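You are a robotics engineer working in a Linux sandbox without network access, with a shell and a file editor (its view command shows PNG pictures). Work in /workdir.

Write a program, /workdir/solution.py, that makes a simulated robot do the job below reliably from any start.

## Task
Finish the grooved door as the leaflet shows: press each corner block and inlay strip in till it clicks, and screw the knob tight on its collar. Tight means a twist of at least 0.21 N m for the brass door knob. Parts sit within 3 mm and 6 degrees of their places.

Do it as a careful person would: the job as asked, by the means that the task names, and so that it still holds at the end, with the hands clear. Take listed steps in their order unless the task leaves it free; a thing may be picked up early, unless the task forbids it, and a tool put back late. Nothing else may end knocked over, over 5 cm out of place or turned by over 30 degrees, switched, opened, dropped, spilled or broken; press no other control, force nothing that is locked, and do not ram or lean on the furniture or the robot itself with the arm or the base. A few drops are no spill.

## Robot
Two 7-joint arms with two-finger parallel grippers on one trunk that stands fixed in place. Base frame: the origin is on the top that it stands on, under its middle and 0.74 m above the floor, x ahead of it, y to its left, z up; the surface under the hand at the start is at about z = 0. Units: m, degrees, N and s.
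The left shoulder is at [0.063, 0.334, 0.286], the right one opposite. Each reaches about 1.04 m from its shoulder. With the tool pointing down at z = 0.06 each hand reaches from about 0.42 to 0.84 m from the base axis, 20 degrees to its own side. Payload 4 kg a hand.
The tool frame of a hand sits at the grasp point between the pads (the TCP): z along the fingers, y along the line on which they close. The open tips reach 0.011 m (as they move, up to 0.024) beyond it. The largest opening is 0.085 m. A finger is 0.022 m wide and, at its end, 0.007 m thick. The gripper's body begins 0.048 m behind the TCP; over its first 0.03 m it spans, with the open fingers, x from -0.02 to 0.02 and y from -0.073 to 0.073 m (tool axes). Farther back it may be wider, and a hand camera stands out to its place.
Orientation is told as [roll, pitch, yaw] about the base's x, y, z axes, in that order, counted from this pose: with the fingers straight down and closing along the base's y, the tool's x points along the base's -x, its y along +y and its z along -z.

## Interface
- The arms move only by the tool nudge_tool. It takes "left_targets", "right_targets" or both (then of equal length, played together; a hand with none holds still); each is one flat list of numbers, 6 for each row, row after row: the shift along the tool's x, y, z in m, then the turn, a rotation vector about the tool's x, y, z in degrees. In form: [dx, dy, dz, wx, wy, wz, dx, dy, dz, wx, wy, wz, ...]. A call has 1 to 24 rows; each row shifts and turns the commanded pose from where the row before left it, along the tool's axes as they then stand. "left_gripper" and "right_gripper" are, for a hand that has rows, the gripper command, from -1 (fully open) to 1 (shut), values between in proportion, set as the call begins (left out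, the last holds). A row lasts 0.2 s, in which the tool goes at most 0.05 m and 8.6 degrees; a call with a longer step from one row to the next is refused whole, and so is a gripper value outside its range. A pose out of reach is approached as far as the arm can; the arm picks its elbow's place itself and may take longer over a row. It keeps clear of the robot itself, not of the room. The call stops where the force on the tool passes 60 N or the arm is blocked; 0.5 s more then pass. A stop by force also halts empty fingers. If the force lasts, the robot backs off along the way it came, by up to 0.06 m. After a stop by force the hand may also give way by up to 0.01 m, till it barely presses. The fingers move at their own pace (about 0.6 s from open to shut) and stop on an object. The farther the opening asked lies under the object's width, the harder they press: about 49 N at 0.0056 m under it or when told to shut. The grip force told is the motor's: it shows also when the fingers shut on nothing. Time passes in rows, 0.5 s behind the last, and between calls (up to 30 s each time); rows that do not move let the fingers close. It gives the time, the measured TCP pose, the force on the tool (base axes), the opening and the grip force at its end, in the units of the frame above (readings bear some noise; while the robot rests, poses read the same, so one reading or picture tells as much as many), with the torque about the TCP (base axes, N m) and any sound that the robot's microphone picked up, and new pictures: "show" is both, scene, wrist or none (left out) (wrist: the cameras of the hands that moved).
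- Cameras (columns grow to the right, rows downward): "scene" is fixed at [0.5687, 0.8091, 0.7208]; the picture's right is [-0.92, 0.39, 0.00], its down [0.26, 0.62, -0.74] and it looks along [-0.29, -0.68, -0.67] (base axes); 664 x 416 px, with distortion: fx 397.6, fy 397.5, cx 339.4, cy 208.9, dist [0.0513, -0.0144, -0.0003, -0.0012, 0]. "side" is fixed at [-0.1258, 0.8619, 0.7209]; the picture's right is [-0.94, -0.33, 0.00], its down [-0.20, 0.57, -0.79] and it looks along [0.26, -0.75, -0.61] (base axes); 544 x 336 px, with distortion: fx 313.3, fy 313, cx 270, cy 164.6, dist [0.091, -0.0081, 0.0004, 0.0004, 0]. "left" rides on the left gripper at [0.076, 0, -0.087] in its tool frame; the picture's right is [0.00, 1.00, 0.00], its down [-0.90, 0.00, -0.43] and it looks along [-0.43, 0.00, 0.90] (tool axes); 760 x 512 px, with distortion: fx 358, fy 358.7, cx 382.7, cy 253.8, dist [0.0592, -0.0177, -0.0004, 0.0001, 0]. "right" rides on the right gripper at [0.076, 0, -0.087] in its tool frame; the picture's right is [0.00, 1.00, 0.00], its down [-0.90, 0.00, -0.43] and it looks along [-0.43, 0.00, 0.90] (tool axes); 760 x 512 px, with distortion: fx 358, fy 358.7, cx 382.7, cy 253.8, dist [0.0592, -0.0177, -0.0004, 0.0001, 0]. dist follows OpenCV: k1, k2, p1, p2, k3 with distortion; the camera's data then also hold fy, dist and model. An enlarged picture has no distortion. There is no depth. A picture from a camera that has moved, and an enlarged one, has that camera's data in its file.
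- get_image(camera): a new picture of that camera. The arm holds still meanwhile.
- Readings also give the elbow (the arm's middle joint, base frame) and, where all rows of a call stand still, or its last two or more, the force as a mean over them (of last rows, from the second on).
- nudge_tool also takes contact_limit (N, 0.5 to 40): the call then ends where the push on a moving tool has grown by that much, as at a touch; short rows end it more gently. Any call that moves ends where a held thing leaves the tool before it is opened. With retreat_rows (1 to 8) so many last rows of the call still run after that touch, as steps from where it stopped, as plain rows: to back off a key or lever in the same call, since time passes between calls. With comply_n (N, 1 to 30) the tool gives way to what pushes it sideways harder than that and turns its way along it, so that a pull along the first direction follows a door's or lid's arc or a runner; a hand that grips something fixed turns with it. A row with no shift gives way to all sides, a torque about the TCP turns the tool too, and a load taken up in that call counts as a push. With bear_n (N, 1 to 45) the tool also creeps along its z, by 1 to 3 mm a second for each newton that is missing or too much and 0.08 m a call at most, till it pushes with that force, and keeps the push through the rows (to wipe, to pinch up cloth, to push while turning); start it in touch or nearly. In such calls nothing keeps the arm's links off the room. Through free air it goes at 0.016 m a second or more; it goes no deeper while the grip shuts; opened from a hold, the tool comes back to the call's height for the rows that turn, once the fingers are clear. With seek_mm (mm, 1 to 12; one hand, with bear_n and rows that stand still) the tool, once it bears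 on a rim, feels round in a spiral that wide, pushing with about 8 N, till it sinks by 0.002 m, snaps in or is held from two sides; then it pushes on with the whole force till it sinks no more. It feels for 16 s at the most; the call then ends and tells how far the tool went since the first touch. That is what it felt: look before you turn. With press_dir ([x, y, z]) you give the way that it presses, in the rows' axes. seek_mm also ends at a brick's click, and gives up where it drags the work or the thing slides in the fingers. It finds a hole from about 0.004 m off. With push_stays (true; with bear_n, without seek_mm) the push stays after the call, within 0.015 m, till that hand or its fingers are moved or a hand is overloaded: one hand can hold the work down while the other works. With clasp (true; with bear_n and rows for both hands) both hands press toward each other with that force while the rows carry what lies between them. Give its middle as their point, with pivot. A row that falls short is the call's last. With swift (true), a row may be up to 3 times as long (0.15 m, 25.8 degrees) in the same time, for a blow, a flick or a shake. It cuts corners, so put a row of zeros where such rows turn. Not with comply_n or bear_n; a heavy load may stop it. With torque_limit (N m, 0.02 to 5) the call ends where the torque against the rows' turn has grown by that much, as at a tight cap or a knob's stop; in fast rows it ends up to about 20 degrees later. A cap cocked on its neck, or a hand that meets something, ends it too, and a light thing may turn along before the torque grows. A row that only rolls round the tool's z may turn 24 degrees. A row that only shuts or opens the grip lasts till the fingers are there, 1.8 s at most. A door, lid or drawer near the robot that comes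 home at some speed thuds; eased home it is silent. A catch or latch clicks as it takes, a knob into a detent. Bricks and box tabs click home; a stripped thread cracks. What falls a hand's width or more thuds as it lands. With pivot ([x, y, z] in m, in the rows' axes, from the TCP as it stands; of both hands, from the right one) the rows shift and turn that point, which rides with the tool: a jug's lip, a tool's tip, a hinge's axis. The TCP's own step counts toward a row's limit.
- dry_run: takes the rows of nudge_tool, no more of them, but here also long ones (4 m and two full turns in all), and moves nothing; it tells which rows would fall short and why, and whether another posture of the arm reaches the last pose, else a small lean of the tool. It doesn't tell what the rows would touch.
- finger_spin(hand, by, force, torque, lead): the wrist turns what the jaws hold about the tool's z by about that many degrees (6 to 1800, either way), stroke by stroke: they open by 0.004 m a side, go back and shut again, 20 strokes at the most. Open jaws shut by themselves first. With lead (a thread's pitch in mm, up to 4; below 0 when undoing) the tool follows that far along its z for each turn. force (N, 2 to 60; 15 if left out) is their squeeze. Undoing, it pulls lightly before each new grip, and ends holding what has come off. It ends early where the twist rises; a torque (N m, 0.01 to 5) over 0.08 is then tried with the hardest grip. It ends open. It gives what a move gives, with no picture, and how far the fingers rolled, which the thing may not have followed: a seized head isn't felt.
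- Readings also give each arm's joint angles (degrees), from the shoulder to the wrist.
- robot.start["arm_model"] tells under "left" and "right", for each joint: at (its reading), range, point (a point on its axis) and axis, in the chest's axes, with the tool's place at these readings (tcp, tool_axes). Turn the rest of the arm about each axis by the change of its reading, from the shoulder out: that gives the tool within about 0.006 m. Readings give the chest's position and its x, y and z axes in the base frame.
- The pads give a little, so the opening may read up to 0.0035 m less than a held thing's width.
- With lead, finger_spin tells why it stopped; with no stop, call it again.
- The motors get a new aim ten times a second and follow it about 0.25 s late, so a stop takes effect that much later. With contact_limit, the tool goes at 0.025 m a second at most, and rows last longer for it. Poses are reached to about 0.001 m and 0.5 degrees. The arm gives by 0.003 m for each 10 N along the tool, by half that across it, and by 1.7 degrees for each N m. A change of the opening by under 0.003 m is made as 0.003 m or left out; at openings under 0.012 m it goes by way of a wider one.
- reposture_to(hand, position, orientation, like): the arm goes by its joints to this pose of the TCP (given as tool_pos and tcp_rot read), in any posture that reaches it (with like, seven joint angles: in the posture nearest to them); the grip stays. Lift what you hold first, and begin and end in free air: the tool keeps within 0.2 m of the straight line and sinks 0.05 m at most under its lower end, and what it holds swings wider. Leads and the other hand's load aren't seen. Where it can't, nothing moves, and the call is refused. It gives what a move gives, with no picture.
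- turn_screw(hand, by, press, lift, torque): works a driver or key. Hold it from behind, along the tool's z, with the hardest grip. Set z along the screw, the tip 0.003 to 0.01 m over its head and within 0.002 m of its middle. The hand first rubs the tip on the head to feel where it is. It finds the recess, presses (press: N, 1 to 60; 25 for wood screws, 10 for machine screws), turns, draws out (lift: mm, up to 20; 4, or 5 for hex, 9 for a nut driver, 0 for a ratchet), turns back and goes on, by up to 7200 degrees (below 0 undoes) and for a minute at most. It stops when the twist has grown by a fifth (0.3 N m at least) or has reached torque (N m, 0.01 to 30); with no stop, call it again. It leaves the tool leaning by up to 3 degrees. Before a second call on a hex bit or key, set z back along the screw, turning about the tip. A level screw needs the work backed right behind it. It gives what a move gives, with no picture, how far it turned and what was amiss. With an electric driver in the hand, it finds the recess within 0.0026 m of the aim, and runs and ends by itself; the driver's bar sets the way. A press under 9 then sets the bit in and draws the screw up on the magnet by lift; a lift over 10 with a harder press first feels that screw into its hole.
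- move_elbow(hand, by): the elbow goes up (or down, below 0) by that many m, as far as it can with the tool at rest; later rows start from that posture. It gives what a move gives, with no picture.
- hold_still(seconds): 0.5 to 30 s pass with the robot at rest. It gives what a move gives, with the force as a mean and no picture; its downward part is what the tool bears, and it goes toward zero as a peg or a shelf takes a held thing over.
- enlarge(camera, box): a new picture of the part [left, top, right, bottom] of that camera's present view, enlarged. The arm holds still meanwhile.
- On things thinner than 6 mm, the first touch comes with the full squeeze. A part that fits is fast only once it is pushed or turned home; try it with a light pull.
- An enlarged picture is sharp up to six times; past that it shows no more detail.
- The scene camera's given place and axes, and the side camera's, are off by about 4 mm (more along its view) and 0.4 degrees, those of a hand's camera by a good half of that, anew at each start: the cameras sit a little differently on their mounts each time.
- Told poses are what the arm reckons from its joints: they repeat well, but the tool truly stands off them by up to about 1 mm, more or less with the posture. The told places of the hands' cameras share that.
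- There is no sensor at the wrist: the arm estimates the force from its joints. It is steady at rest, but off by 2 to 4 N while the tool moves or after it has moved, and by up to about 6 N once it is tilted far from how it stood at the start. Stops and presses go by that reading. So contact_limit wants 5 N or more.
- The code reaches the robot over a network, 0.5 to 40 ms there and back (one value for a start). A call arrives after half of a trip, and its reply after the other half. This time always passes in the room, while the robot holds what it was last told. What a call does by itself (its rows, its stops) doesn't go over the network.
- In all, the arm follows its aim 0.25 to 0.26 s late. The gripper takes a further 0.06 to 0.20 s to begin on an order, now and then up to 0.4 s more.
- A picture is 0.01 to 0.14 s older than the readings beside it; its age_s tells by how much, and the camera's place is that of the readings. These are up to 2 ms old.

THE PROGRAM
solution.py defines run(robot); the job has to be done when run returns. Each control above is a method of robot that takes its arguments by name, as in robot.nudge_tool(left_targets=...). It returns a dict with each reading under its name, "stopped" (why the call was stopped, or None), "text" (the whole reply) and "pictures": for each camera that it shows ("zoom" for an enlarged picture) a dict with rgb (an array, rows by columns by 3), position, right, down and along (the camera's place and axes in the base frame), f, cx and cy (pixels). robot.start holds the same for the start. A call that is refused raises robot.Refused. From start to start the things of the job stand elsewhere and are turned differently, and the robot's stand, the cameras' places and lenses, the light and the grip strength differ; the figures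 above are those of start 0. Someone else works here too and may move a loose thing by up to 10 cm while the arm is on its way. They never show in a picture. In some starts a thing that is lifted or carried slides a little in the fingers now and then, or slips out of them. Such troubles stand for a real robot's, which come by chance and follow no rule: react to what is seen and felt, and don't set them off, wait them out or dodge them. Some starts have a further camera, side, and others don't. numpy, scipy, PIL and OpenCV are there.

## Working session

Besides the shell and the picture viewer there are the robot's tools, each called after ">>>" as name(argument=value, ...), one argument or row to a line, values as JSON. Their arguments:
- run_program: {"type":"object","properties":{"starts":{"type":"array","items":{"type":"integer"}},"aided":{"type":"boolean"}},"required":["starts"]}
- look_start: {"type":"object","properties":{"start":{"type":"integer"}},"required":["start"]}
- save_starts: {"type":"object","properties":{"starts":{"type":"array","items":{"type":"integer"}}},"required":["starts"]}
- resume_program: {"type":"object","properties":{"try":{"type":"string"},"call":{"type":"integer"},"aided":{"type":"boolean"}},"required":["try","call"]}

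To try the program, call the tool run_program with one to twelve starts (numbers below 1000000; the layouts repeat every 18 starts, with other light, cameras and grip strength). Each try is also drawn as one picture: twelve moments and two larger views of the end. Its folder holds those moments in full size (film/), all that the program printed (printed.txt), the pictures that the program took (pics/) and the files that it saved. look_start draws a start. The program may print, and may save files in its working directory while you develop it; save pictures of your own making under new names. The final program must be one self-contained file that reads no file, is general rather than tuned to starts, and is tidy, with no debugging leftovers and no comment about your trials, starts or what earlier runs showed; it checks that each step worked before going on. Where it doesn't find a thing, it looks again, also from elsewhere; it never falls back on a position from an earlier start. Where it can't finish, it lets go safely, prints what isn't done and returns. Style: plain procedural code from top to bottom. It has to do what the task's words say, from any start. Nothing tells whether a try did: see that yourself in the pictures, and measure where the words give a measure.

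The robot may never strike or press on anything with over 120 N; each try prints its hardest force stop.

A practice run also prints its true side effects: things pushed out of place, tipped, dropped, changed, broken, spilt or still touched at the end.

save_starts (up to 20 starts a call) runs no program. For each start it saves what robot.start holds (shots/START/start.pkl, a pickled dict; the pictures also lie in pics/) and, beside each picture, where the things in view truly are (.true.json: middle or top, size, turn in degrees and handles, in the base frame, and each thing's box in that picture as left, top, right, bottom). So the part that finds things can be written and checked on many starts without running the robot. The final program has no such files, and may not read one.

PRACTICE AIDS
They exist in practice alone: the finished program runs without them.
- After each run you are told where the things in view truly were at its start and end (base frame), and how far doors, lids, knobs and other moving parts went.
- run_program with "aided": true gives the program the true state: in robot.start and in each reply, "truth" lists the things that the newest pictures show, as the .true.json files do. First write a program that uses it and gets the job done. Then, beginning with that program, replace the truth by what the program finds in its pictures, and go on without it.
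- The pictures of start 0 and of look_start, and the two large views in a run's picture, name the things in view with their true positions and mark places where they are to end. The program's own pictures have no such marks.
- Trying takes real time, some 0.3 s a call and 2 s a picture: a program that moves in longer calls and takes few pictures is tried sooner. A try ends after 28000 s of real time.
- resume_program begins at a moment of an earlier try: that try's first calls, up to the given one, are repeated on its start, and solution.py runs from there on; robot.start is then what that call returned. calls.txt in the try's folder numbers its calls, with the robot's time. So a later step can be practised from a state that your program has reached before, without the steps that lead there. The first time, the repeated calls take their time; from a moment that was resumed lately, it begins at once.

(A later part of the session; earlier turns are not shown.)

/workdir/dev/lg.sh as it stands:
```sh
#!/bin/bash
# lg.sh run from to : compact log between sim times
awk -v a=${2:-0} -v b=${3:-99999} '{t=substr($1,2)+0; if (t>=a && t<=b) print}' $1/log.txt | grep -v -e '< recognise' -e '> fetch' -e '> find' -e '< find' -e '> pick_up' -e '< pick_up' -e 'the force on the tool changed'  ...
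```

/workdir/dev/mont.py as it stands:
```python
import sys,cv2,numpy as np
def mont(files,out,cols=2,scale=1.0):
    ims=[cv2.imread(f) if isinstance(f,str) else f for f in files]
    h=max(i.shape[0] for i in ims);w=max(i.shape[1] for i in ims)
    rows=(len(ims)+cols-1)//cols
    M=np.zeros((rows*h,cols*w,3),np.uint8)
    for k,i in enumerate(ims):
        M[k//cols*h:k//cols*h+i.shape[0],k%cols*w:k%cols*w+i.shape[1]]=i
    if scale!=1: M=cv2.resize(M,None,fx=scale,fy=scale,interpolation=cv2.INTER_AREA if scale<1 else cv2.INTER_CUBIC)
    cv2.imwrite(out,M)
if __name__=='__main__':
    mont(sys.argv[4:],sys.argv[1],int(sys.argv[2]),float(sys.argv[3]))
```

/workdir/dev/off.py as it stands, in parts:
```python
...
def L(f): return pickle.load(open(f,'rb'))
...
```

>>> run_program(
  starts=[87,88,89,90,91,92,93,94,95,96,97,98],
  aided=true,
)

```text
start 87: the program ran to its end; ended at 1325 s after 920 calls; force stops 0; side effects: none; picture: runs/023_start87/film.png
truly, at the start (base frame, m): knob collar middle [0.591, -0.173, 0.004], turned 36.0 degrees; corner block middle [0.055, -0.213, 0.008], turned 106.0 degrees; corner block middle [0.193, -0.295, 0.008], turned 133.0 degrees; corner block middle [0.501, -0.167, 0.008], turned -135.0 degrees; corner block middle [0.368, -0.359, 0.008], turned -141.0 degrees; long inlay strip middle [0.472, 0.229, 0.006], turned -92.0 degrees; long inlay strip middle [0.303, 0.39, 0.014], turned -6.0 degrees; short inlay strip middle [0.452, -0.369, 0.006], turned -163.0 degrees; short inlay strip middle [0.152, -0.012, 0.006], turned -148.0 degrees; brass inlay strip middle [0.349, 0.567, 0.006], turned 105.0 degrees; brass door knob middle [0.066, -0.115, 0.015], turned -147.0 degrees; grooved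 laminate door middle [0.33, 0.1, 0.018], turned -90.0 degrees; leaflet middle [0.618, 0.142, 0.133], turned -89.0 degrees; short strip board middle [0.348, -0.192, 0.006], turned -90.0 degrees
truly, at the end (base frame, m): knob collar middle [0.329, -0.06, 0.022], turned 96.0 degrees; corner block middle [0.262, -0.02, 0.02], turned -179.0 degrees; corner block middle [0.262, 0.22, 0.02], turned 90.0 degrees; corner block middle [0.398, -0.02, 0.02], turned -90.0 degrees; corner block middle [0.398, 0.22, 0.02], turned 0.0 degrees; long inlay strip middle [0.398, 0.1, 0.02], turned 90.0 degrees; long inlay strip middle [0.262, 0.1, 0.02], turned -90.0 degrees; short inlay strip middle [0.33, 0.22, 0.02], turned -90.0 degrees; short inlay strip middle [0.33, -0.02, 0.02], turned -90.0 degrees; brass inlay strip middle [0.33, 0.1, 0.02], turned 90.0 degrees; brass door knob middle [0.33, -0.06, 0.041], turned 119.0 degrees; short strip board middle [0.348, -0.193, 0.006], turned -90.0 degrees; long strip board middle [0.303, 0.391, 0.006], turned -96.0 degrees
Mishap: chaos.
Mishap: the block is no longer where it was.
Mishap: chaos.
Mishap: chaos.
Mishap: chaos.
Mishap: chaos.
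Mishap: chaos.
Mishap: chaos.
The door is finished.

start 88: the program ran to its end; ended at 1289 s after 898 calls; force stops 0; side effects: none; picture: runs/023_start88/film.png
truly, at the start (base frame, m): knob collar middle [0.428, -0.021, 0.004], turned 174.0 degrees; corner block middle [0.116, -0.239, 0.008], turned 72.0 degrees; corner block middle [0.436, 0.041, 0.008], turned -79.0 degrees; corner block middle [0.182, -0.35, 0.008], turned -46.0 degrees; long inlay strip middle [0.321, 0.349, 0.014], turned -6.0 degrees; long inlay strip middle [0.325, 0.393, 0.014], turned -6.0 degrees; short inlay strip middle [0.481, -0.205, 0.006], turned 17.0 degrees; short inlay strip middle [0.019, -0.221, 0.006], turned 128.0 degrees; brass inlay strip middle [0.276, 0.572, 0.006], turned 176.0 degrees; brass door knob middle [0.555, -0.261, 0.015], turned 38.0 degrees; leaflet middle [0.569, 0.084, 0.133], turned -92.0 degrees; grooved laminate door middle [0.28, 0.1, 0.018], turned -90.0 degrees; short strip board middle [0.298, -0.192, 0.006], turned -90.0 degrees; long strip board middle [0.325, 0.393, 0.006], turned -96.0 degrees
truly, at the end (base frame, m): knob collar middle [0.28, -0.059, 0.022], turned 170.0 degrees; corner block middle [0.212, -0.02, 0.02], turned 90.0 degrees; corner block middle [0.348, -0.02, 0.02], turned -90.0 degrees; corner block middle [0.348, 0.22, 0.02], turned 0.0 degrees; corner block middle [0.212, 0.22, 0.02], turned -180.0 degrees; long inlay strip middle [0.348, 0.1, 0.02], turned -90.0 degrees; long inlay strip middle [0.212, 0.1, 0.02], turned 90.0 degrees; short inlay strip middle [0.28, -0.02, 0.02], turned 90.0 degrees; short inlay strip middle [0.28, 0.22, 0.02], turned 90.0 degrees; brass inlay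 strip middle [0.28, 0.1, 0.02], turned 90.0 degrees; brass door knob middle [0.28, -0.06, 0.041], turned 62.0 degrees; short strip board middle [0.298, -0.193, 0.006], turned -90.0 degrees; long strip board middle [0.325, 0.393, 0.006], turned -96.0 degrees
Mishap: chaos.
Mishap: chaos.
Mishap: chaos.
Mishap: chaos.
Mishap: chaos.
Mishap: chaos.
Mishap: chaos.
Mishap: chaos.
The door is finished.

start 89: the program ran to its end; ended at 1779 s after 1201 calls; force stops 0; side effects: none; picture: runs/023_start89/film.png
truly, at the start (base frame, m): knob collar middle [0.57, -0.258, 0.004], turned 78.0 degrees; corner block middle [0.155, 0.071, 0.008], turned -55.0 degrees; corner block middle [0.517, -0.193, 0.008], turned 175.0 degrees; corner block middle [0.539, -0.136, 0.008], turned 3.0 degrees; corner block middle [0.201, -0.378, 0.008], turned -123.0 degrees; long inlay strip middle [0.403, 0.377, 0.006], turned -179.0 degrees; long inlay strip middle [0.33, 0.455, 0.014], turned 0.0 degrees; short inlay strip middle [0.133, -0.079, 0.006], turned 153.0 degrees; short inlay strip middle [0.329, -0.361, 0.006], turned -16.0 degrees; brass inlay strip middle [0.223, 0.613, 0.006], turned 123.0 degrees; brass door knob middle [0.216, -0.246, 0.015], turned 63.0 degrees; leaflet middle [0.618, 0.119, 0.133], turned -91.0 degrees; grooved laminate door middle [0.33, 0.15, 0.018], turned -90.0 degrees; short strip board middle [0.348, -0.142, 0.006], turned -90.0 degrees
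truly, at the end (base frame, m): knob collar middle [0.33, -0.01, 0.022], turned -70.0 degrees; corner block middle [0.398, 0.03, 0.02], turned -90.0 degrees; corner block middle [0.397, 0.27, 0.02], turned -90.0 degrees; corner block middle [0.262, 0.03, 0.02], turned -90.0 degrees; corner block middle [0.261, 0.27, 0.02], turned 90.0 degrees; long inlay strip middle [0.397, 0.15, 0.02], turned 90.0 degrees; long inlay strip middle [0.261, 0.15, 0.02], turned -90.0 degrees; short inlay strip middle [0.33, 0.03, 0.02], turned -90.0 degrees; short inlay strip middle [0.329, 0.27, 0.02], turned -90.0 degrees; brass inlay strip middle [0.329, 0.15, 0.02], turned 90.0 degrees; brass door knob middle [0.33, -0.01, 0.041], turned 14.0 degrees; long strip board middle [0.33, 0.455, 0.006], turned -90.0 degrees; short strip board middle [0.347, -0.142, 0.006], turned -90.0 degrees
Mishap: the right hand was stopped on its way.
Mishap: chaos.
Mishap: the right hand was stopped on its way.
Mishap: chaos.
Mishap: chaos.
Mishap: the right hand was stopped on its way.
Mishap: the block slipped out of the fingers.
Mishap: chaos.
Mishap: chaos.
Mishap: the left hand was stopped on its way.
Mishap: chaos.
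Mishap: chaos.
Mishap: chaos.
Mishap: chaos.
The door is finished.

start 90: the program ran to its end; ended at 1191 s after 830 calls; force stops 0; side effects: none; picture: runs/023_start90/film.png
truly, at the start (base frame, m): knob collar middle [0.092, -0.224, 0.004], turned -107.0 degrees; corner block middle [0.125, -0.425, 0.008], turned 88.0 degrees; corner block middle [0.422, -0.094, 0.008], turned 166.0 degrees; corner block middle [0.418, -0.139, 0.008], turned -172.0 degrees; corner block middle [0.344, -0.225, 0.009], turned -172.0 degrees; long inlay strip middle [0.28, 0.26, 0.014], turned 0.0 degrees; long inlay strip middle [0.32, 0.231, 0.006], turned -180.0 degrees; short inlay strip middle [0.389, -0.469, 0.006], turned 32.0 degrees; short inlay strip middle [0.263, -0.532, 0.006], turned 60.0 degrees; brass inlay strip middle [0.277, 0.485, 0.006], turned -88.0 degrees; brass door knob middle [0.306, -0.463, 0.015], turned -176.0 degrees; leaflet middle [0.573, 0.039, 0.133], turned -90.0 degrees; grooved laminate door middle [0.28, 0.0, 0.018], turned -90.0 degrees; short strip board middle [0.307, -0.287, 0.006], turned -93.0 degrees
truly, at the end (base frame, m): knob collar middle [0.28, -0.16, 0.022], turned -150.0 degrees; corner block middle [0.212, 0.12, 0.02], turned -90.0 degrees; corner block middle [0.348, 0.12, 0.02], turned 180.0 degrees; corner block middle [0.348, -0.12, 0.02], turned 180.0 degrees; corner block middle [0.212, -0.12, 0.02], turned -90.0 degrees; long inlay strip middle [0.212, 0.0, 0.02], turned -90.0 degrees; long inlay strip middle [0.348, 0.0, 0.02], turned 90.0 degrees; short inlay strip middle [0.28, -0.12, 0.02], turned 90.0 degrees; short inlay strip middle [0.28, 0.12, 0.02], turned 90.0 degrees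; brass inlay strip middle [0.28, 0.0, 0.02], turned -90.0 degrees; brass door knob middle [0.28, -0.16, 0.041], turned 58.0 degrees; short strip board middle [0.307, -0.287, 0.006], turned -93.0 degrees; long strip board middle [0.28, 0.306, 0.006], turned -90.0 degrees
Mishap: chaos.
Mishap: chaos.
Mishap: chaos.
Mishap: chaos.
Mishap: chaos.
Mishap: chaos.
The door is finished.

start 91: the program ran to its end; ended at 1354 s after 931 calls; force stops 0; side effects: none; picture: runs/023_start91/film.png
truly, at the start (base frame, m): knob collar middle [0.123, -0.221, 0.004], turned -75.0 degrees; corner block middle [0.647, -0.115, 0.008], turned -179.0 degrees; corner block middle [0.479, 0.039, 0.008], turned 11.0 degrees; corner block middle [0.57, -0.14, 0.008], turned 12.0 degrees; corner block middle [0.339, -0.235, 0.008], turned 140.0 degrees; long inlay strip middle [0.379, 0.393, 0.014], turned 3.0 degrees; long inlay strip middle [0.377, 0.438, 0.014], turned 3.0 degrees; short inlay strip middle [0.281, -0.102, 0.014], turned -87.0 degrees; short inlay strip middle [0.397, -0.297, 0.006], turned 105.0 degrees; brass inlay strip middle [0.24, 0.605, 0.006], turned -86.0 degrees; brass door knob middle [0.479, -0.236, 0.015], turned -157.0 degrees; leaflet middle [0.614, 0.15, 0.133], turned -90.0 degrees; grooved laminate door middle [0.33, 0.15, 0.018], turned -90.0 degrees; short strip board middle [0.345, -0.131, 0.006], turned -87.0 degrees; long strip board middle [0.377, 0.438, 0.006], turned -87.0 degrees
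truly, at the end (base frame, m): knob collar middle [0.33, -0.01, 0.022], turned -46.0 degrees; corner block middle [0.398, 0.27, 0.02], turned -180.0 degrees; corner block middle [0.398, 0.03, 0.02], turned 0.0 degrees; corner block middle [0.262, 0.27, 0.02], turned 180.0 degrees; corner block middle [0.262, 0.03, 0.02], turned -180.0 degrees; long inlay strip middle [0.398, 0.15, 0.02], turned -90.0 degrees; long inlay strip middle [0.262, 0.15, 0.02], turned -90.0 degrees; short inlay strip middle [0.33, 0.03, 0.02], turned -90.0 degrees; short inlay strip middle [0.33, 0.27, 0.02], turned -90.0 degrees; brass inlay strip middle [0.33, 0.15, 0.02], turned 90.0 degrees; brass door knob middle [0.33, -0.01, 0.041], turned -177.0 degrees; short strip board middle [0.345, -0.131, 0.006], turned -87.0 degrees; long strip board middle [0.376, 0.438, 0.006], turned -87.0 degrees
Mishap: chaos.
Mishap: chaos.
Mishap: the left hand was stopped on its way.
Mishap: chaos.
Mishap: chaos.
Mishap: chaos.
Mishap: the right hand was stopped on its way.
Mishap: chaos.
Mishap: chaos.
The door is finished.

start 92: the program ran to its end; ended at 992 s after 705 calls; force stops 0; side effects: none; picture: runs/023_start92/film.png
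truly, at the start (base frame, m): knob collar middle [0.515, -0.217, 0.004], turned -17.0 degrees; corner block middle [0.504, -0.272, 0.008], turned 34.0 degrees; corner block middle [0.596, -0.193, 0.008], turned -8.0 degrees; corner block middle [0.212, -0.315, 0.008], turned -56.0 degrees; corner block middle [0.312, -0.275, 0.008], turned 55.0 degrees; long inlay strip middle [0.292, 0.392, 0.014], turned 6.0 degrees; long inlay strip middle [0.287, 0.437, 0.014], turned 6.0 degrees; short inlay strip middle [0.085, -0.184, 0.006], turned 90.0 degrees; short inlay strip middle [0.394, -0.314, 0.006], turned 29.0 degrees; brass inlay strip middle [0.311, 0.59, 0.006], turned -26.0 degrees; brass door knob middle [0.284, -0.376, 0.015], turned -144.0 degrees; grooved laminate door middle [0.33, 0.15, 0.018], turned -90.0 degrees; leaflet middle [0.615, 0.052, 0.133], turned -92.0 degrees; short strip board middle [0.348, -0.143, 0.006], turned -90.0 degrees
truly, at the end (base frame, m): knob collar middle [0.331, -0.01, 0.022], turned 14.0 degrees; corner block middle [0.398, 0.27, 0.02], turned 90.0 degrees; corner block middle [0.398, 0.03, 0.02], turned 0.0 degrees; corner block middle [0.262, 0.27, 0.02], turned 180.0 degrees; corner block middle [0.262, 0.03, 0.02], turned -180.0 degrees; long inlay strip middle [0.398, 0.15, 0.02], turned -90.0 degrees; long inlay strip middle [0.262, 0.15, 0.02], turned -90.0 degrees; short inlay strip middle [0.33, 0.03, 0.02], turned -90.0 degrees; short inlay strip middle [0.33, 0.27, 0.02], turned -90.0 degrees; brass inlay strip middle [0.33, 0.15, 0.02], turned -90.0 degrees; brass door knob middle [0.33, -0.01, 0.041], turned -39.0 degrees; long strip board middle [0.287, 0.437, 0.006], turned -84.0 degrees; short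 strip board middle [0.348, -0.143, 0.006], turned -90.0 degrees
Mishap: chaos.
Mishap: chaos.
Mishap: chaos.
Mishap: chaos.
The door is finished.

start 93: the program ran to its end; ended at 1748 s after 1140 calls; force stops 0; side effects: inlay long was dropped, not set down; inlay block was dropped, not set down; inlay block was dropped, not set down; picture: runs/023_start93/film.png
truly, at the start (base frame, m): knob collar middle [0.119, -0.21, 0.004], turned -115.0 degrees; corner block middle [0.467, -0.398, 0.008], turned 4.0 degrees; corner block middle [0.443, 0.037, 0.008], turned 38.0 degrees; corner block middle [0.345, -0.388, 0.008], turned -42.0 degrees; corner block middle [0.289, -0.418, 0.008], turned -49.0 degrees; long inlay strip middle [0.132, 0.215, 0.006], turned 1.0 degrees; long inlay strip middle [0.263, 0.299, 0.014], turned 1.0 degrees; short inlay strip middle [0.213, -0.493, 0.006], turned 82.0 degrees; short inlay strip middle [0.574, -0.229, 0.006], turned 101.0 degrees; brass inlay strip middle [0.32, 0.447, 0.006], turned -38.0 degrees; brass door knob middle [0.506, -0.318, 0.015], turned 22.0 degrees; leaflet middle [0.578, 0.046, 0.133], turned -90.0 degrees; grooved laminate door middle [0.28, 0.0, 0.018], turned -90.0 degrees; short strip board middle [0.298, -0.292, 0.006], turned -90.0 degrees; long strip board middle [0.263, 0.299, 0.006], turned -89.0 degrees
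truly, at the end (base frame, m): knob collar middle [0.28, -0.16, 0.022], turned -78.0 degrees; corner block middle [0.212, 0.12, 0.02], turned 180.0 degrees; corner block middle [0.348, -0.12, 0.02], turned 0.0 degrees; corner block middle [0.212, -0.12, 0.02], turned 0.0 degrees; corner block middle [0.348, 0.12, 0.02], turned 180.0 degrees; long inlay strip middle [0.348, 0.0, 0.02], turned -90.0 degrees; long inlay strip middle [0.212, 0.0, 0.02], turned -90.0 degrees; short inlay strip middle [0.28, -0.12, 0.02], turned 90.0 degrees; short inlay strip middle [0.28, 0.12, 0.02], turned 90.0 degrees; brass inlay strip middle [0.28, 0.0, 0.02], turned -90.0 degrees; brass door knob middle [0.28, -0.16, 0.041], turned 60.0 degrees; short strip board middle [0.298, -0.292, 0.006], turned -90.0 degrees; long strip board middle [0.263, 0.298, 0.006], turned -89.0 degrees
Mishap: chaos.
Mishap: the block is no longer where it was.
Mishap: chaos.
Mishap: chaos.
Mishap: the right hand was stopped on its way.
Mishap: chaos.
Mishap: chaos.
Mishap: chaos.
Mishap: the left hand was stopped on its way.
Mishap: the short strip is no longer where it was.
Mishap: the left hand was stopped on its way.
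Mishap: chaos.
Mishap: chaos.
Mishap: the left hand was stopped on its way.
The door is finished.

start 94: the program ran to its end; ended at 1237 s after 866 calls; force stops 0; side effects: none; picture: runs/023_start94/film.png
truly, at the start (base frame, m): knob collar middle [0.63, -0.236, 0.004], turned 33.0 degrees; corner block middle [0.165, -0.353, 0.008], turned -85.0 degrees; corner block middle [0.534, -0.294, 0.008], turned 0.0 degrees; corner block middle [0.159, -0.289, 0.008], turned -57.0 degrees; corner block middle [0.617, -0.21, 0.009], turned 32.0 degrees; long inlay strip middle [0.298, 0.274, 0.006], turned 180.0 degrees; long inlay strip middle [0.33, 0.355, 0.014], turned 0.0 degrees; short inlay strip middle [0.366, -0.17, 0.008], turned -90.0 degrees; short inlay strip middle [0.291, -0.387, 0.006], turned 61.0 degrees; brass inlay strip middle [0.292, 0.508, 0.006], turned -164.0 degrees; brass door knob middle [0.461, -0.413, 0.015], turned 161.0 degrees; leaflet middle [0.59, 0.091, 0.133], turned -97.0 degrees; grooved laminate door middle [0.33, 0.05, 0.018], turned -90.0 degrees; short strip board middle [0.348, -0.242, 0.006], turned -90.0 degrees
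truly, at the end (base frame, m): knob collar middle [0.331, -0.11, 0.022], turned 13.0 degrees; corner block middle [0.398, 0.17, 0.02], turned 90.0 degrees; corner block middle [0.399, -0.07, 0.02], turned 0.0 degrees; corner block middle [0.263, -0.07, 0.02], turned 0.0 degrees; corner block middle [0.262, 0.17, 0.02], turned -180.0 degrees; long inlay strip middle [0.398, 0.05, 0.02], turned 90.0 degrees; long inlay strip middle [0.262, 0.05, 0.02], turned -90.0 degrees; short inlay strip middle [0.331, -0.07, 0.02], turned -90.0 degrees; short inlay strip middle [0.33, 0.17, 0.02], turned 90.0 degrees; brass inlay strip middle [0.33, 0.05, 0.02], turned 90.0 degrees; brass door knob middle [0.331, -0.11, 0.041], turned 78.0 degrees; short strip board middle [0.348, -0.242, 0.006], turned -90.0 degrees; long strip board middle [0.33, 0.355, 0.006], turned -90.0 degrees
Mishap: chaos.
Mishap: chaos.
Mishap: chaos.
Mishap: chaos.
Mishap: chaos.
Mishap: chaos.
Mishap: chaos.
Mishap: chaos.
The door is finished.

start 95: the program ran to its end; ended at 1779 s after 1094 calls; force stops 0; side effects: none; picture: runs/023_start95/film.png
truly, at the start (base frame, m): knob collar middle [0.255, -0.317, 0.004], turned -134.0 degrees; corner block middle [0.388, -0.266, 0.008], turned 41.0 degrees; corner block middle [0.317, -0.232, 0.008], turned -51.0 degrees; corner block middle [0.488, -0.033, 0.008], turned -82.0 degrees; corner block middle [0.476, 0.027, 0.008], turned -69.0 degrees; long inlay strip middle [0.376, 0.604, 0.006], turned -11.0 degrees; long inlay strip middle [0.306, 0.441, 0.014], turned 4.0 degrees; short inlay strip middle [0.089, -0.157, 0.006], turned 119.0 degrees; short inlay strip middle [0.103, -0.015, 0.006], turned -15.0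 degrees; brass inlay strip middle [0.303, 0.486, 0.014], turned 4.0 degrees; brass door knob middle [0.449, -0.341, 0.015], turned 124.0 degrees; leaflet middle [0.622, 0.154, 0.133], turned -90.0 degrees; short strip board middle [0.348, -0.142, 0.006], turned -90.0 degrees; grooved laminate door middle [0.33, 0.15, 0.018], turned -90.0 degrees
truly, at the end (base frame, m): knob collar middle [0.329, -0.01, 0.022], turned -156.0 degrees; corner block middle [0.262, 0.27, 0.02], turned 180.0 degrees; corner block middle [0.261, 0.03, 0.02], turned 0.0 degrees; corner block middle [0.397, 0.03, 0.02], turned -90.0 degrees; corner block middle [0.398, 0.27, 0.02], turned -90.0 degrees; long inlay strip middle [0.262, 0.15, 0.02], turned 90.0 degrees; long inlay strip middle [0.398, 0.15, 0.02], turned -90.0 degrees; short inlay strip middle [0.329, 0.03, 0.02], turned -90.0 degrees; short inlay strip middle [0.33, 0.27, 0.02], turned 90.0 degrees; brass inlay strip middle [0.33, 0.15, 0.02], turned -90.0 degrees; brass door knob middle [0.329, -0.01, 0.041], turned 88.0 degrees; long strip board middle [0.306, 0.441, 0.006], turned -86.0 degrees; short strip board middle [0.347, -0.143, 0.006], turned -90.0 degrees
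Mishap: chaos.
Mishap: chaos.
Mishap: the block slipped out of the fingers.
Mishap: chaos.
Mishap: chaos.
Mishap: chaos.
Mishap: the left hand was stopped on its way.
Mishap: chaos.
Mishap: chaos.
Mishap: chaos.
Mishap: chaos.
The door is finished.

start 96: the program ran to its end; ended at 1762 s after 1162 calls; force stops 0; side effects: none; picture: runs/023_start96/film.png
truly, at the start (base frame, m): knob collar middle [0.349, -0.24, 0.004], turned 120.0 degrees; corner block middle [0.08, -0.217, 0.008], turned -25.0 degrees; corner block middle [0.162, -0.005, 0.008], turned 55.0 degrees; corner block middle [0.108, -0.08, 0.008], turned 145.0 degrees; corner block middle [0.598, -0.199, 0.008], turned 121.0 degrees; long inlay strip middle [0.356, 0.397, 0.014], turned 0.0 degrees; long inlay strip middle [0.496, 0.544, 0.006], turned 179.0 degrees; short inlay strip middle [0.182, -0.212, 0.006], turned -163.0 degrees; short inlay strip middle [0.285, -0.155, 0.014], turned -90.0 degrees; brass inlay strip middle [0.471, 0.233, 0.006], turned -95.0 degrees; brass door knob middle [0.541, -0.148, 0.015], turned 45.0 degrees; leaflet middle [0.61, 0.172, 0.133], turned -92.0 degrees; short strip board middle [0.348, -0.142, 0.006], turned -90.0 degrees; grooved laminate door middle [0.33, 0.15, 0.018], turned -90.0 degrees; long strip board middle [0.356, 0.442, 0.006], turned -90.0 degrees
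truly, at the end (base frame, m): knob collar middle [0.328, -0.01, 0.022], turned 171.0 degrees; corner block middle [0.263, 0.271, 0.02], turned 89.0 degrees; corner block middle [0.399, 0.27, 0.02], turned 0.0 degrees; corner block middle [0.397, 0.03, 0.02], turned 180.0 degrees; corner block middle [0.261, 0.031, 0.02], turned 90.0 degrees; long inlay strip middle [0.398, 0.15, 0.02], turned -90.0 degrees; long inlay strip middle [0.262, 0.151, 0.02], turned 90.0 degrees; short inlay strip middle [0.329, 0.03, 0.02], turned 90.0 degrees; short inlay strip middle [0.331, 0.27, 0.02], turned 90.0 degrees; brass inlay strip middle [0.33, 0.15, 0.02], turned 90.0 degrees; brass door knob middle [0.329, -0.01, 0.041], turned 91.0 degrees; short strip board middle [0.347, -0.143, 0.006], turned -90.0 degrees; long strip board middle [0.356, 0.442, 0.006], turned -90.0 degrees
Mishap: chaos.
Mishap: the right hand was stopped on its way.
Mishap: the right hand was stopped on its way.
Mishap: chaos.
Mishap: chaos.
Mishap: the left hand was stopped on its way.
Mishap: chaos.
Mishap: the left hand was stopped on its way.
Mishap: the right hand was stopped on its way.
Mishap: the right hand was stopped on its way.
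Mishap: chaos.
Mishap: chaos.
Mishap: chaos.
Mishap: chaos.
Mishap: chaos.
Mishap: the fingers did not close properly on the knob.
The door is finished.

start 97: the program ran to its end; ended at 1118 s after 822 calls; force stops 0; side effects: none; picture: runs/023_start97/film.png
truly, at the start (base frame, m): knob collar middle [0.199, -0.642, 0.004], turned 135.0 degrees; corner block middle [0.073, -0.577, 0.008], turned 151.0 degrees; corner block middle [0.292, -0.651, 0.008], turned 112.0 degrees; corner block middle [0.366, -0.711, 0.008], turned 26.0 degrees; corner block middle [0.358, -0.653, 0.008], turned -115.0 degrees; long inlay strip middle [0.294, 0.163, 0.006], turned -9.0 degrees; long inlay strip middle [0.242, 0.041, 0.014], turned 1.0 degrees; short inlay strip middle [0.031, -0.675, 0.006], turned 98.0 degrees; short inlay strip middle [0.034, -0.216, 0.006], turned -16.0 degrees; brass inlay strip middle [0.241, 0.086, 0.014], turned 1.0 degrees; brass door knob middle [0.039, -0.506, 0.015], turned -124.0 degrees; leaflet middle [0.499, -0.253, 0.133], turned -93.0 degrees; short strip board middle [0.248, -0.542, 0.006], turned -90.0 degrees; long strip board middle [0.242, 0.041, 0.006], turned -89.0 degrees
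truly, at the end (base frame, m): knob collar middle [0.231, -0.41, 0.022], turned -123.0 degrees; corner block middle [0.163, -0.37, 0.02], turned -90.0 degrees; corner block middle [0.299, -0.37, 0.02], turned -180.0 degrees; corner block middle [0.162, -0.13, 0.02], turned -90.0 degrees; corner block middle [0.298, -0.13, 0.02], turned 0.0 degrees; long inlay strip middle [0.298, -0.25, 0.02], turned 90.0 degrees; long inlay strip middle [0.162, -0.25, 0.02], turned -90.0 degrees; short inlay strip middle [0.23, -0.13, 0.02], turned -90.0 degrees; short inlay strip middle [0.231, -0.37, 0.02], turned -90.0 degrees; brass inlay strip middle [0.23, -0.25, 0.02], turned 90.0 degrees; brass door knob middle [0.231, -0.41, 0.041], turned -54.0 degrees; short strip board middle [0.248, -0.542, 0.006], turned -90.0 degrees; grooved laminate door middle [0.23, -0.25, 0.018], turned -90.0 degrees
Mishap: the long strip is no longer where it was.
Mishap: chaos.
Mishap: chaos.
Mishap: chaos.
Mishap: chaos.
Mishap: chaos.
The door is finished.

start 98: the program ran to its end; ended at 1382 s after 959 calls; force stops 0; side effects: none; picture: runs/023_start98/film.png
truly, at the start (base frame, m): knob collar middle [0.135, -0.277, 0.004], turned 5.0 degrees; corner block middle [0.151, -0.017, 0.008], turned 157.0 degrees; corner block middle [0.371, -0.415, 0.008], turned -63.0 degrees; corner block middle [0.47, -0.146, 0.008], turned -12.0 degrees; corner block middle [0.474, -0.336, 0.008], turned -156.0 degrees; long inlay strip middle [0.285, 0.276, 0.014], turned 0.0 degrees; long inlay strip middle [0.285, 0.321, 0.014], turned 0.0 degrees; short inlay strip middle [0.341, -0.353, 0.006], turned -105.0 degrees; short inlay strip middle [0.185, -0.25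, 0.006], turned 3.0 degrees; brass inlay strip middle [0.393, 0.472, 0.006], turned 12.0 degrees; brass door knob middle [0.173, -0.415, 0.015], turned -82.0 degrees; grooved laminate door middle [0.33, 0.05, 0.018], turned -90.0 degrees; leaflet middle [0.551, 0.104, 0.133], turned -90.0 degrees; short strip board middle [0.348, -0.242, 0.006], turned -90.0 degrees; long strip board middle [0.285, 0.321, 0.006], turned -90.0 degrees
truly, at the end (base frame, m): knob collar middle [0.33, -0.11, 0.022], turned -84.0 degrees; corner block middle [0.263, -0.071, 0.02], turned 0.0 degrees; corner block middle [0.261, 0.169, 0.02], turned 0.0 degrees; corner block middle [0.399, -0.07, 0.02], turned 0.0 degrees; corner block middle [0.397, 0.17, 0.02], turned -180.0 degrees; long inlay strip middle [0.398, 0.05, 0.02], turned 90.0 degrees; long inlay strip middle [0.262, 0.049, 0.02], turned -90.0 degrees; short inlay strip middle [0.329, 0.17, 0.02], turned 90.0 degrees; short inlay strip middle [0.331, -0.07, 0.02], turned -90.0 degrees; brass inlay strip middle [0.33, 0.05, 0.02], turned -90.0 degrees; brass door knob middle [0.331, -0.11, 0.041], turned 17.0 degrees; short strip board middle [0.348, -0.241, 0.006], turned -90.0 degrees; long strip board middle [0.285, 0.322, 0.006], turned -90.0 degrees
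Mishap: chaos.
Mishap: chaos.
Mishap: chaos.
Mishap: chaos.
Mishap: chaos.
Mishap: chaos.
Mishap: the left hand was stopped on its way.
Mishap: chaos.
Mishap: chaos.
Mishap: the fingers did not close properly on the knob.
The door is finished.
```

```bash
cd /workdir; W=180 dev/lg.sh runs/023_start93 | grep -e 'fit_part' -e CHAOS -e TROUBLE -e '! ' -e 'set_down' -e drag | grep -v -e 'heard: snap' -e 'chaos$' -e torque | cut -c1-200 | head -90
```

```text
[71 #36] > fit_part block P([ 68. -120. 12.]|[0. 0. 0.])
[128 #74] > fit_part block P([ -68. -120. 12.]|[0. 0. 0.])
[153 #92] CHAOS drop block [ 0.313 -0.2092 0.1087]
[155 #94] > fit_part block P([ -68. -120. 12.]|[0. 0. 0.])
[182 #113] > set_down
[218 #135] > set_down
[292 #184] > fit_part block P([ 68. 120. 12.]|[0. 0. 0.])
[307 #191] X pick_up TROUBLE the block is no longer where it was
[308 #192] > fit_part block P([ 68. 120. 12.]|[0. 0. 0.])
[329 #210] ! nudge_tool: ['heard: thud']
[329 #210] CHAOS drop block [ 0.4334 -0.182 0.1744]
[332 #212] > fit_part block P([ 68. 120. 12.]|[0. 0. 0.])
[380 #254] > fit_part block P([-68. 120. 12.]|[0. 0. 0.])
[416 #278] ! nudge_tool: ['heard: thud']
[416 #278] CHAOS drop block [ 0.4635 -0.4314 0.1548]
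[418 #280] > fit_part block P([-68. 120. 12.]|[0. 0. 0.])
[445 #302] > set_down
[449 #303] ! nudge_tool: ['stopped in row 6 (right hand): the held thing left the tool
[449 #303] X move_through TROUBLE the right hand was stopped on its way
[451 #304] > fit_part block P([-68. 120. 12.]|[0. 0. 0.])
[504 #354] > fit_part long strip P([68. 0. 12.]|[ 0. 0. 90.])
[544 #376] CHAOS drop long strip [0.246 0.1432 0.2037]
[547 #378] > fit_part long strip P([68. 0. 12.]|[ 0. 0. 90.])
[628 #438] > fit_part long strip P([-68. 0. 12.]|[ 0. 0. 90.])
[658 #458] CHAOS drop long strip [0.227 0.0047 0.1199]
[660 #460] > fit_part long strip P([-68. 0. 12.]|[ 0. 0. 90.])
[680 #471] > drag
[742 #488] > drag
[839 #556] > fit_part short strip P([ 0. -120. 12.]|[0. 0. 0.])
[848 #560] > drag
[882 #583] CHAOS drop short strip [ 0.3796 -0.3267 0.1426]
[884 #585] > fit_part short strip P([ 0. -120. 12.]|[0. 0. 0.])
[936 #620] ! nudge_tool: ['stopped in row 6 (left hand): the held thing left the tool
[936 #620] X move_through TROUBLE the left hand was stopped on its way
[937 #621] > fit_part short strip P([ 0. -120. 12.]|[0. 0. 0.])
[1014 #680] > fit_part short strip P([ 0. 120. 12.]|[0. 0. 0.])
[1026 #686] > drag
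[1053 #700] X pick_up TROUBLE the short strip is no longer where it was
[1056 #702] > fit_part short strip P([ 0. 120. 12.]|[0. 0. 0.])
[1090 #720] ! nudge_tool: ['stopped in row 2 (left hand): the held thing left the tool
[1090 #720] X move_through TROUBLE the left hand was stopped on its way
[1092 #721] > fit_part short strip P([ 0. 120. 12.]|[0. 0. 0.])
[1178 #767] CHAOS drop short strip [0.3069 0.1346 0.1228]
[1182 #769] > fit_part short strip P([ 0. 120. 12.]|[0. 0. 0.])
[1273 #832] > fit_part brass strip P([ 0. 0. 12.]|[ 0. 0. 90.])
[1363 #897] > fit_part collar P([ 0. -160. 18.]|[0. 0. 0.])
[1379 #913] CHAOS drop collar [ 0.1894 -0.1648 0.0965]
[1382 #915] > fit_part collar P([ 0. -160. 18.]|[0. 0. 0.])
[1414 #936] ! nudge_tool: ['stopped in row 4 (left hand): the held thing left the tool
[1414 #936] X move_through TROUBLE the left hand was stopped on its way
[1416 #937] > fit_part collar P([ 0. -160. 18.]|[0. 0. 0.])
[1484 #985] > fit_part knob P([ 0. -160. 26.]|[0. 0. 0.])
```

```bash
cd /workdir; W=200 dev/lg.sh runs/023_start93 655 840 | grep -v -e take_posture -e see_door | cut -c1-190; python3 - <<'EOF'
exec(open('/workdir/dev/off.py').read())
for f in sorted(glob.glob('runs/023_start93/v*.pkl')):
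    x=L(f)
    if 455<x['call']<556 and x['truth']:
        print(f[-8:],x['call'],[(t['name'][:6],(np.array(t['centre'])*1e3).round().tolist(),t['tilt']) for t in x['truth'] if t['name'].startswith(('long inlay','corner','grooved')) and t['centre'][0]<0.3])
EOF
```

```text
[658 #458] CHAOS drop long strip [0.227 0.0047 0.1199]
[659 #459] X move_through TROUBLE chaos
[659 #459] > back_off
[660 #460] > fit_part long strip P([-68. 0. 12.]|[ 0. 0. 90.])
[660 #460] > search_near [0.2277 0.0048 0.1193]
[680 #471] < examine -> True {long strip P([265.6 79.2 18.5]|[-47.3 -0.2 107.5]) } v98 (cpu 1.4)
[680 #471] < plan_grasp -> None
[680 #471] > drag
[717 #474] < feel_towards -> 0.0035 P([258.5 78. 58.1]|[180. 20. -70.]) F[0.6, 0.6, 0.6] w0.0 
[718 #475] nudge {'bear_n': 6} P([258.7 78.1 57.9]|[180. 20. -70.]) F[0.2, 1.4, 5.6] w0.0 T [-0.01, 0.19, 0.11]
[723 #476] nudge {'bear_n': 6} P([244.2 115.4 58.1]|[180. 19.8 -70. ]) F[1.6, -1.9, 5.6] w0.0 T [0.23, -0.03, 0.25]
[729 #480] < examine -> False {long strip P([252.2 115.8 18.5]|[-47.3 -0.2 107.5]) } v99 
[729 #480] > search_near [0.2466 0.114 0.0239]
[742 #488] < examine -> True {long strip P([245.6 82.7 30.6]|[124.1 0.1 107.4]) } v103 (cpu 1.6)
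[742 #488] < plan_grasp -> None
[742 #488] > drag
[756 #491] < feel_towards -> 0.0048 P([249.8 86. 59.1]|[-180. 20. -117.3]) F[0.2, -1.2, 0.0] w0.0 
[757 #492] nudge {'bear_n': 6} P([248.8 85.6 58.6]|[ 179.9 19.9 -117.4]) F[-2.5, -0.9, 6.4] w0.0 T [0.29, 0.17, 0.18]
[760 #493] nudge {'bear_n': 6} P([255.3 104.9 57.3]|[-179.8 20. -117.2]) F[1.9, -2.4, 2.8] w0.0 T [0.23, -0.12, 0.04]
[766 #497] < examine -> False {long strip P([250.7 101.9 30.6]|[124.1 0.1 107.4]) } v104 
[766 #497] > search_near [0.257 0.1039 0.0261]
[775 #503] < examine -> True {long strip P([239.2 83.7 24.2]|[ 90.5 0. 107.3]) } v107 
[775 #503] < plan_grasp -> {hand=left joints=[ 32. 29. -30. 122. 24. 35. -6.] cost=6.0130 gap=0.0856 load={long strip grip=P([-42.4 8. 19.9]|[-90. 0. 180.])} opening=0.0300}
[784 #511] < feel_towards -> 0.0013 P([259.1 45.7 44. ]|[179.2 -0.2 -73.3]) F[0.5, 0.3, -0.6] w0.0303 
[786 #513] < close_on -> None P([259.7 46.1 44.3]|[179.5 -0.2 -73.2]) F[1.0, 0.4, -0.9] w0.016 
[788 #516] < see_load -> P([239. 84.5 86.5]|[ 90.6 -4.4 106.9]) grip change [-0.39 4.5 -0.89 0.38 -0.31 4.67] share 0.76 n 86 v109 
[788 #516] < plan_handover -> {giving={hand=left joints=[ 91. 16. 0. 130. 77. 34. -39.] cost=0.2442 gap=0.0561} taking={hand=right joints=[ 18. 37. 0. 83. -32. 98. 53.] cost=0.9444 gap=0.022
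[788 #516] > hand_over
[797 #521] < see_load -> P([251.1 -41.2 168.2]|[48.1 4.5 59.8]) grip change [-1.21 -7.3 0.65 -1.52 -0.22 -6.01] share 0.75 n 89 v110 
[798 #523] < see_load -> P([250.9 -41.3 168.5]|[48.8 4.6 59.9]) grip change [-0.29 0.38 0.01 0.7 0.12 -0.02] share 0.82 n 52 v111 
[800 #524] < feel_towards -> 0.0008 P([282.8 -33.1 188.2]|[-131.2 4.6 59.5]) F[-0.6, 0.3, 0.0] w0.0279 
[802 #526] < close_on -> None P([282.9 -33.1 188.2]|[-131.3 4.5 59.6]) F[-0.7, 0.5, 0.1] w0.0119 
[805 #529] < see_load -> P([250.8 -40.8 169. ]|[49.3 5.1 60.4]) grip change [0.28 0.8 0.25 0.57 0.72 0.04] share 0.81 n 45 v112 
[818 #534] > insert
[818 #535] < see_load -> P([213. -1. 88.2]|[-0.2 -0.4 90.4]) grip change [-0.18 -0.06 1.42 -0.34 -0.34 -0.06] share 0.88 n 45 v113 
[818 #535] < aim -> P([212.5 21.1 42.7]|[179.7 -0.7 90.1]) to go [-0.21 -0.64 76. 0.12 -0.43 0.12] 
[820 #537] < feel_towards -> 0.0014 P([212. 20.6 57.9]|[179.6 -0.6 90.1]) F[0.7, 0.6, 2.1] w0.0119 
[823 #542] < see_load -> P([212.4 -0.4 25. ]|[-0.3 -1.1 90.3]) grip change [ 0.19 -0. -1.09 -0.08 -1.03 -0.03] share 0.91 n 45 v114 
[823 #542] < aim -> P([212.3 21.3 43.4]|[179.8 0.4 90. ]) to go [ 0.66 0.12 13.05 0.15 -1.08 0.05] 
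[828 #547] < feel_towards -> 0.0034 P([212.5 21.5 45.6]|[179.9 -0.1 89.9]) F[0.1, -0.2, 8.0] w0.0119 
[831 #549] > press_home
[834 #552] < feel_towards -> 0.0045 P([212.5 -0.1 53.2]|[-179.7 -0.1 89.9]) F[0.1, 0.2, 3.0] w0.0 
[836 #553] nudge {'bear_n': 25} P([212.8 0. 52.9]|[-179.9 -0.1 90. ]) F[-1.9, -4.1, 24.6] w0.0 T [-0.3, -0.14, 0.21]
[837 #554] ! nudge_tool: ['heard: snap']
[837 #554] nudge {'bear_n': 35} P([212.5 -0.4 51.9]|[-179.9 -0.1 90. ]) F[-2.4, -6.0, 34.6] w0.0 T [-0.42, -0.04, 0.22]
[839 #556] > fit_part short strip P([ 0. -120. 12.]|[0. 0. 0.])
v094.pkl 456 [('corner', [212.0, 120.0, 20.0], 0), ('corner', [212.0, -120.0, 20.0], 0), ('long i', [263.0, 298.0, 72.0], 1), ('groove', [280.0, 0.0, 18.0], 0)]
v095.pkl 463 [('corner', [212.0, 120.0, 20.0], 0), ('corner', [212.0, -120.0, 20.0], 0), ('long i', [256.0, 77.0, 27.0], 135), ('groove', [280.0, 0.0, 18.0], 0)]
v096.pkl 465 [('corner', [212.0, 120.0, 20.0], 0), ('corner', [212.0, -120.0, 20.0], 0), ('long i', [256.0, 77.0, 27.0], 135), ('groove', [280.0, 0.0, 18.0], 0)]
v097.pkl 467 [('corner', [212.0, 120.0, 20.0], 0), ('corner', [212.0, -120.0, 20.0], 0), ('long i', [256.0, 77.0, 27.0], 135), ('groove', [280.0, 0.0, 18.0], 0)]
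v098.pkl 471 [('corner', [212.0, 120.0, 20.0], 0), ('corner', [212.0, -120.0, 20.0], 0), ('long i', [256.0, 77.0, 27.0], 135), ('groove', [280.0, 0.0, 18.0], 0)]
v099.pkl 480 [('corner', [212.0, 120.0, 20.0], 0), ('corner', [212.0, -120.0, 20.0], 0), ('long i', [252.0, 84.0, 27.0], 135), ('groove', [280.0, 0.0, 18.0], 0)]
v100.pkl 482 [('corner', [212.0, 120.0, 20.0], 0), ('corner', [212.0, -120.0, 20.0], 0), ('long i', [252.0, 84.0, 27.0], 135), ('groove', [280.0, 0.0, 18.0], 0)]
v101.pkl 484 [('corner', [212.0, 120.0, 20.0], 0), ('corner', [212.0, -120.0, 20.0], 0), ('long i', [252.0, 84.0, 27.0], 135), ('groove', [280.0, 0.0, 18.0], 0)]
v102.pkl 486 [('corner', [212.0, 120.0, 20.0], 0), ('corner', [212.0, -120.0, 20.0], 0), ('long i', [252.0, 84.0, 27.0], 135), ('groove', [280.0, 0.0, 18.0], 0)]
v103.pkl 488 [('corner', [212.0, 120.0, 20.0], 0), ('corner', [212.0, -120.0, 20.0], 0), ('long i', [252.0, 84.0, 27.0], 135), ('groove', [280.0, 0.0, 18.0], 0)]
v104.pkl 497 [('corner', [212.0, 120.0, 20.0], 0), ('corner', [212.0, -120.0, 20.0], 0), ('long i', [247.0, 86.0, 24.0], 90), ('groove', [280.0, 0.0, 18.0], 0)]
v105.pkl 499 [('corner', [212.0, 120.0, 20.0], 0), ('corner', [212.0, -120.0, 20.0], 0), ('long i', [247.0, 86.0, 24.0], 90), ('groove', [280.0, 0.0, 18.0], 0)]
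v106.pkl 501 [('corner', [212.0, 120.0, 20.0], 0), ('corner', [212.0, -120.0, 20.0], 0), ('long i', [247.0, 86.0, 24.0], 90), ('groove', [280.0, 0.0, 18.0], 0)]
v107.pkl 503 [('corner', [212.0, 120.0, 20.0], 0), ('corner', [212.0, -120.0, 20.0], 0), ('long i', [247.0, 86.0, 24.0], 90), ('groove', [280.0, 0.0, 18.0], 0)]
v108.pkl 506 [('corner', [212.0, 120.0, 20.0], 0), ('corner', [212.0, -120.0, 20.0], 0), ('long i', [247.0, 86.0, 24.0], 90), ('groove', [280.0, 0.0, 18.0], 0)]
v109.pkl 516 [('corner', [212.0, 120.0, 20.0], 0), ('corner', [212.0, -120.0, 20.0], 0), ('long i', [247.0, 86.0, 81.0], 90), ('groove', [280.0, 0.0, 18.0], 0)]
v110.pkl 521 [('corner', [212.0, 120.0, 20.0], 0), ('corner', [212.0, -120.0, 20.0], 0), ('long i', [256.0, -43.0, 174.0], 49), ('groove', [280.0, 0.0, 18.0], 0)]
v111.pkl 523 [('corner', [212.0, 120.0, 20.0], 0), ('corner', [212.0, -120.0, 20.0], 0), ('long i', [256.0, -43.0, 174.0], 49), ('groove', [280.0, 0.0, 18.0], 0)]
v112.pkl 529 [('corner', [212.0, 120.0, 20.0], 0), ('corner', [212.0, -120.0, 20.0], 0), ('long i', [256.0, -43.0, 174.0], 49), ('groove', [280.0, 0.0, 18.0], 0)]
v113.pkl 535 [('corner', [212.0, 120.0, 20.0], 0), ('corner', [212.0, -120.0, 20.0], 0), ('long i', [213.0, -1.0, 94.0], 1), ('groove', [280.0, 0.0, 18.0], 0)]
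v114.pkl 542 [('corner', [212.0, 120.0, 20.0], 0), ('corner', [212.0, -120.0, 20.0], 0), ('long i', [212.0, 0.0, 32.0], 0), ('groove', [280.0, 0.0, 18.0], 0)]
```

```bash
cd /workdir; for d in runs/018_start* runs/023_start*; do echo -n "${d:5} "; grep -e 'CHAOS' -e 'thud' $d/log.txt | sed -E 's/.*heard: thud.*/T/; s/.*CHAOS drop (.).*(.) \[.* ([0-9.]+) *\]/\1\2:\3/' | cut -c1-8 | tr '\n' ' '; echo; done; grep -h "left the tool" runs/023*/log.txt | cut -c1-220 | head -3
```

```text
018_start69 T bk:0.129 lp:0.106 sp:0.177 sp:0.157 bp:0.116 
018_start70 bk:0.114 bk:0.143 lp:0.111 sp:0.120 bp:0.129 cr:0.118 
018_start71 bk:0.114 bk:0.136 bk:0.110 bk:0.121 lp:0.120 sp:0.164 bp:0.126 
018_start73 bk:0.117 T bk:0.180 bk:0.115 lp:0.117 
018_start74 bk:0.091 T sp:0.156 T sp:0.200 bp:0.115 
018_start75 bk:0.118 bk:0.123 
018_start77 bk:0.119 T bk:0.122 T bk:0.122 lp:0.161 
018_start79 bk:0.117 T bk:0.178 lp:0.117 
018_start81 bk:0.117 T bk:0.175 bk:0.129 lp:0.122 sp:0.120 sp:0.118 bp:0.159 kb:0.119 
018_start82 T bk:0.138 bk:0.092 T bk:0.147 T lp:0.130 T sp:0.139 T sp:0.128 bp:0.120 cr:0.100 kb:0.139 
018_start84 bk:0.121 bk:0.118 bk:0.092 lp:0.126 lp:0.123 T sp:0.177 T sp:0.133 
018_start86 bk:0.110 lp:0.115 
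023_start87 bk:0.116 bk:0.073 lp:0.105 sp:0.111 sp:0.117 bp:0.121 kb:0.120 
023_start88 T bk:0.143 lp:0.132 lp:0.130 T sp:0.161 sp:0.169 bp:0.092 cr:0.117 T kb:0.139 
023_start89 bk:0.125 bk:0.085 bk:0.133 T lp:0.149 lp:0.107 T sp:0.158 sp:0.117 T bp:0.139 T cr:0.144 
023_start90 bk:0.117 bk:0.126 sp:0.101 T bp:0.162 cr:0.106 kb:0.125 
023_start91 bk:0.125 bk:0.118 lp:0.118 sp:0.120 T sp:0.122 bp:0.109 cr:0.097 
023_start92 lp:0.112 T sp:0.122 bp:0.204 cr:0.118 
023_start93 bk:0.108 T bk:0.174 T bk:0.154 lp:0.203 lp:0.119 sp:0.142 sp:0.122 cr:0.096 
023_start94 bk:0.171 bk:0.075 lp:0.120 lp:0.133 T sp:0.172 sp:0.139 T cr:0.121 T kb:0.159 
023_start95 bk:0.118 bk:0.115 bk:0.084 bk:0.105 lp:0.137 sp:0.106 sp:0.135 cr:0.082 T kb:0.134 
023_start96 bk:0.121 bk:0.100 T bk:0.184 lp:0.151 sp:0.171 sp:0.138 T bp:0.162 T cr:0.176 kb:0.134 
023_start97 lp:0.117 sp:0.149 sp:0.117 bp:0.143 cr:0.101 
023_start98 bk:0.119 T bk:0.170 bk:0.126 lp:0.103 lp:0.137 sp:0.108 sp:0.099 bp:0.130 
[81 #45]   ! nudge_tool: ['stopped in row 1 (right hand): the held thing left the tool; the commanded pose is now the measured one']
[181 #130]   ! nudge_tool: ['stopped in row 2 (right hand): the held thing left the tool; the commanded pose is now the measured one']
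[495 #351]   ! nudge_tool: ['stopped in row 6 (right hand): the held thing left the tool; the commanded pose is now the measured one']
```

```bash
cd /workdir; sed -n '455,463p' runs/023_start93/calls.txt | cut -c1-150; printf 'def run(robot):\n    robot.hold_still(seconds=1)\n' > solution.py
```

```text
455 653.9 s nudge_tool
456 653.9 s get_image
457 656.7 s nudge_tool
458 657.7 s nudge_tool
459 658.6 s nudge_tool
460 660.1 s hold_still
461 662.4 s nudge_tool
462 663.7 s nudge_tool
463 663.7 s get_image
```

>>> resume_program(
  try="023_start93",
  call=461,
  aided=true,
)

```text
start 93: the program ran to its end; ended at 664 s after 1 calls; force stops 0; side effects: inlay block was dropped, not set down; inlay long was dropped, not set down; inlay block was dropped, not set down; picture: runs/024_start93/film.png
truly, at the start (base frame, m): knob collar middle [0.119, -0.21, 0.004], turned -115.0 degrees; corner block middle [0.467, -0.398, 0.008], turned 4.0 degrees; corner block middle [0.443, 0.037, 0.008], turned 38.0 degrees; corner block middle [0.345, -0.388, 0.008], turned -42.0 degrees; corner block middle [0.289, -0.418, 0.008], turned -49.0 degrees; long inlay strip middle [0.132, 0.215, 0.006], turned 1.0 degrees; long inlay strip middle [0.263, 0.299, 0.014], turned 1.0 degrees; short inlay strip middle [0.213, -0.493, 0.006], turned 82.0 degrees; short inlay strip middle [0.574, -0.229, 0.006], turned 101.0 degrees; brass inlay strip middle [0.32, 0.447, 0.006], turned -38.0 degrees; brass door knob middle [0.506, -0.318, 0.015], turned 22.0 degrees; leaflet middle [0.578, 0.046, 0.133], turned -90.0 degrees; grooved laminate door middle [0.28, 0.0, 0.018], turned -90.0 degrees; short strip board middle [0.298, -0.292, 0.006], turned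 -90.0 degrees; long strip board middle [0.263, 0.299, 0.006], turned -89.0 degrees
truly, at the end (base frame, m): knob collar middle [0.119, -0.21, 0.004], turned -115.0 degrees; corner block middle [0.212, 0.12, 0.02], turned -180.0 degrees; corner block middle [0.348, -0.12, 0.02], turned 0.0 degrees; corner block middle [0.212, -0.12, 0.02], turned 0.0 degrees; corner block middle [0.348, 0.12, 0.02], turned -180.0 degrees; long inlay strip middle [0.348, 0.0, 0.02], turned -90.0 degrees; long inlay strip middle [0.256, 0.077, 0.027], turned -72.0 degrees; short inlay strip middle [0.213, -0.493, 0.006], turned 82.0 degrees; short inlay strip middle [0.574, -0.229, 0.006], turned 101.0 degrees; brass inlay strip middle [0.32, 0.447, 0.006], turned -38.0 degrees; brass door knob middle [0.506, -0.318, 0.015], turned 22.0 degrees; grooved laminate door middle [0.28, 0.0, 0.018], turned -90.0 degrees; long strip board middle [0.263, 0.298, 0.006], turned -89.0 degrees; short strip board middle [0.298, -0.292, 0.006], turned -90.0 degrees; leaflet middle [0.578, 0.046, 0.133], turned -90.0 degrees
```

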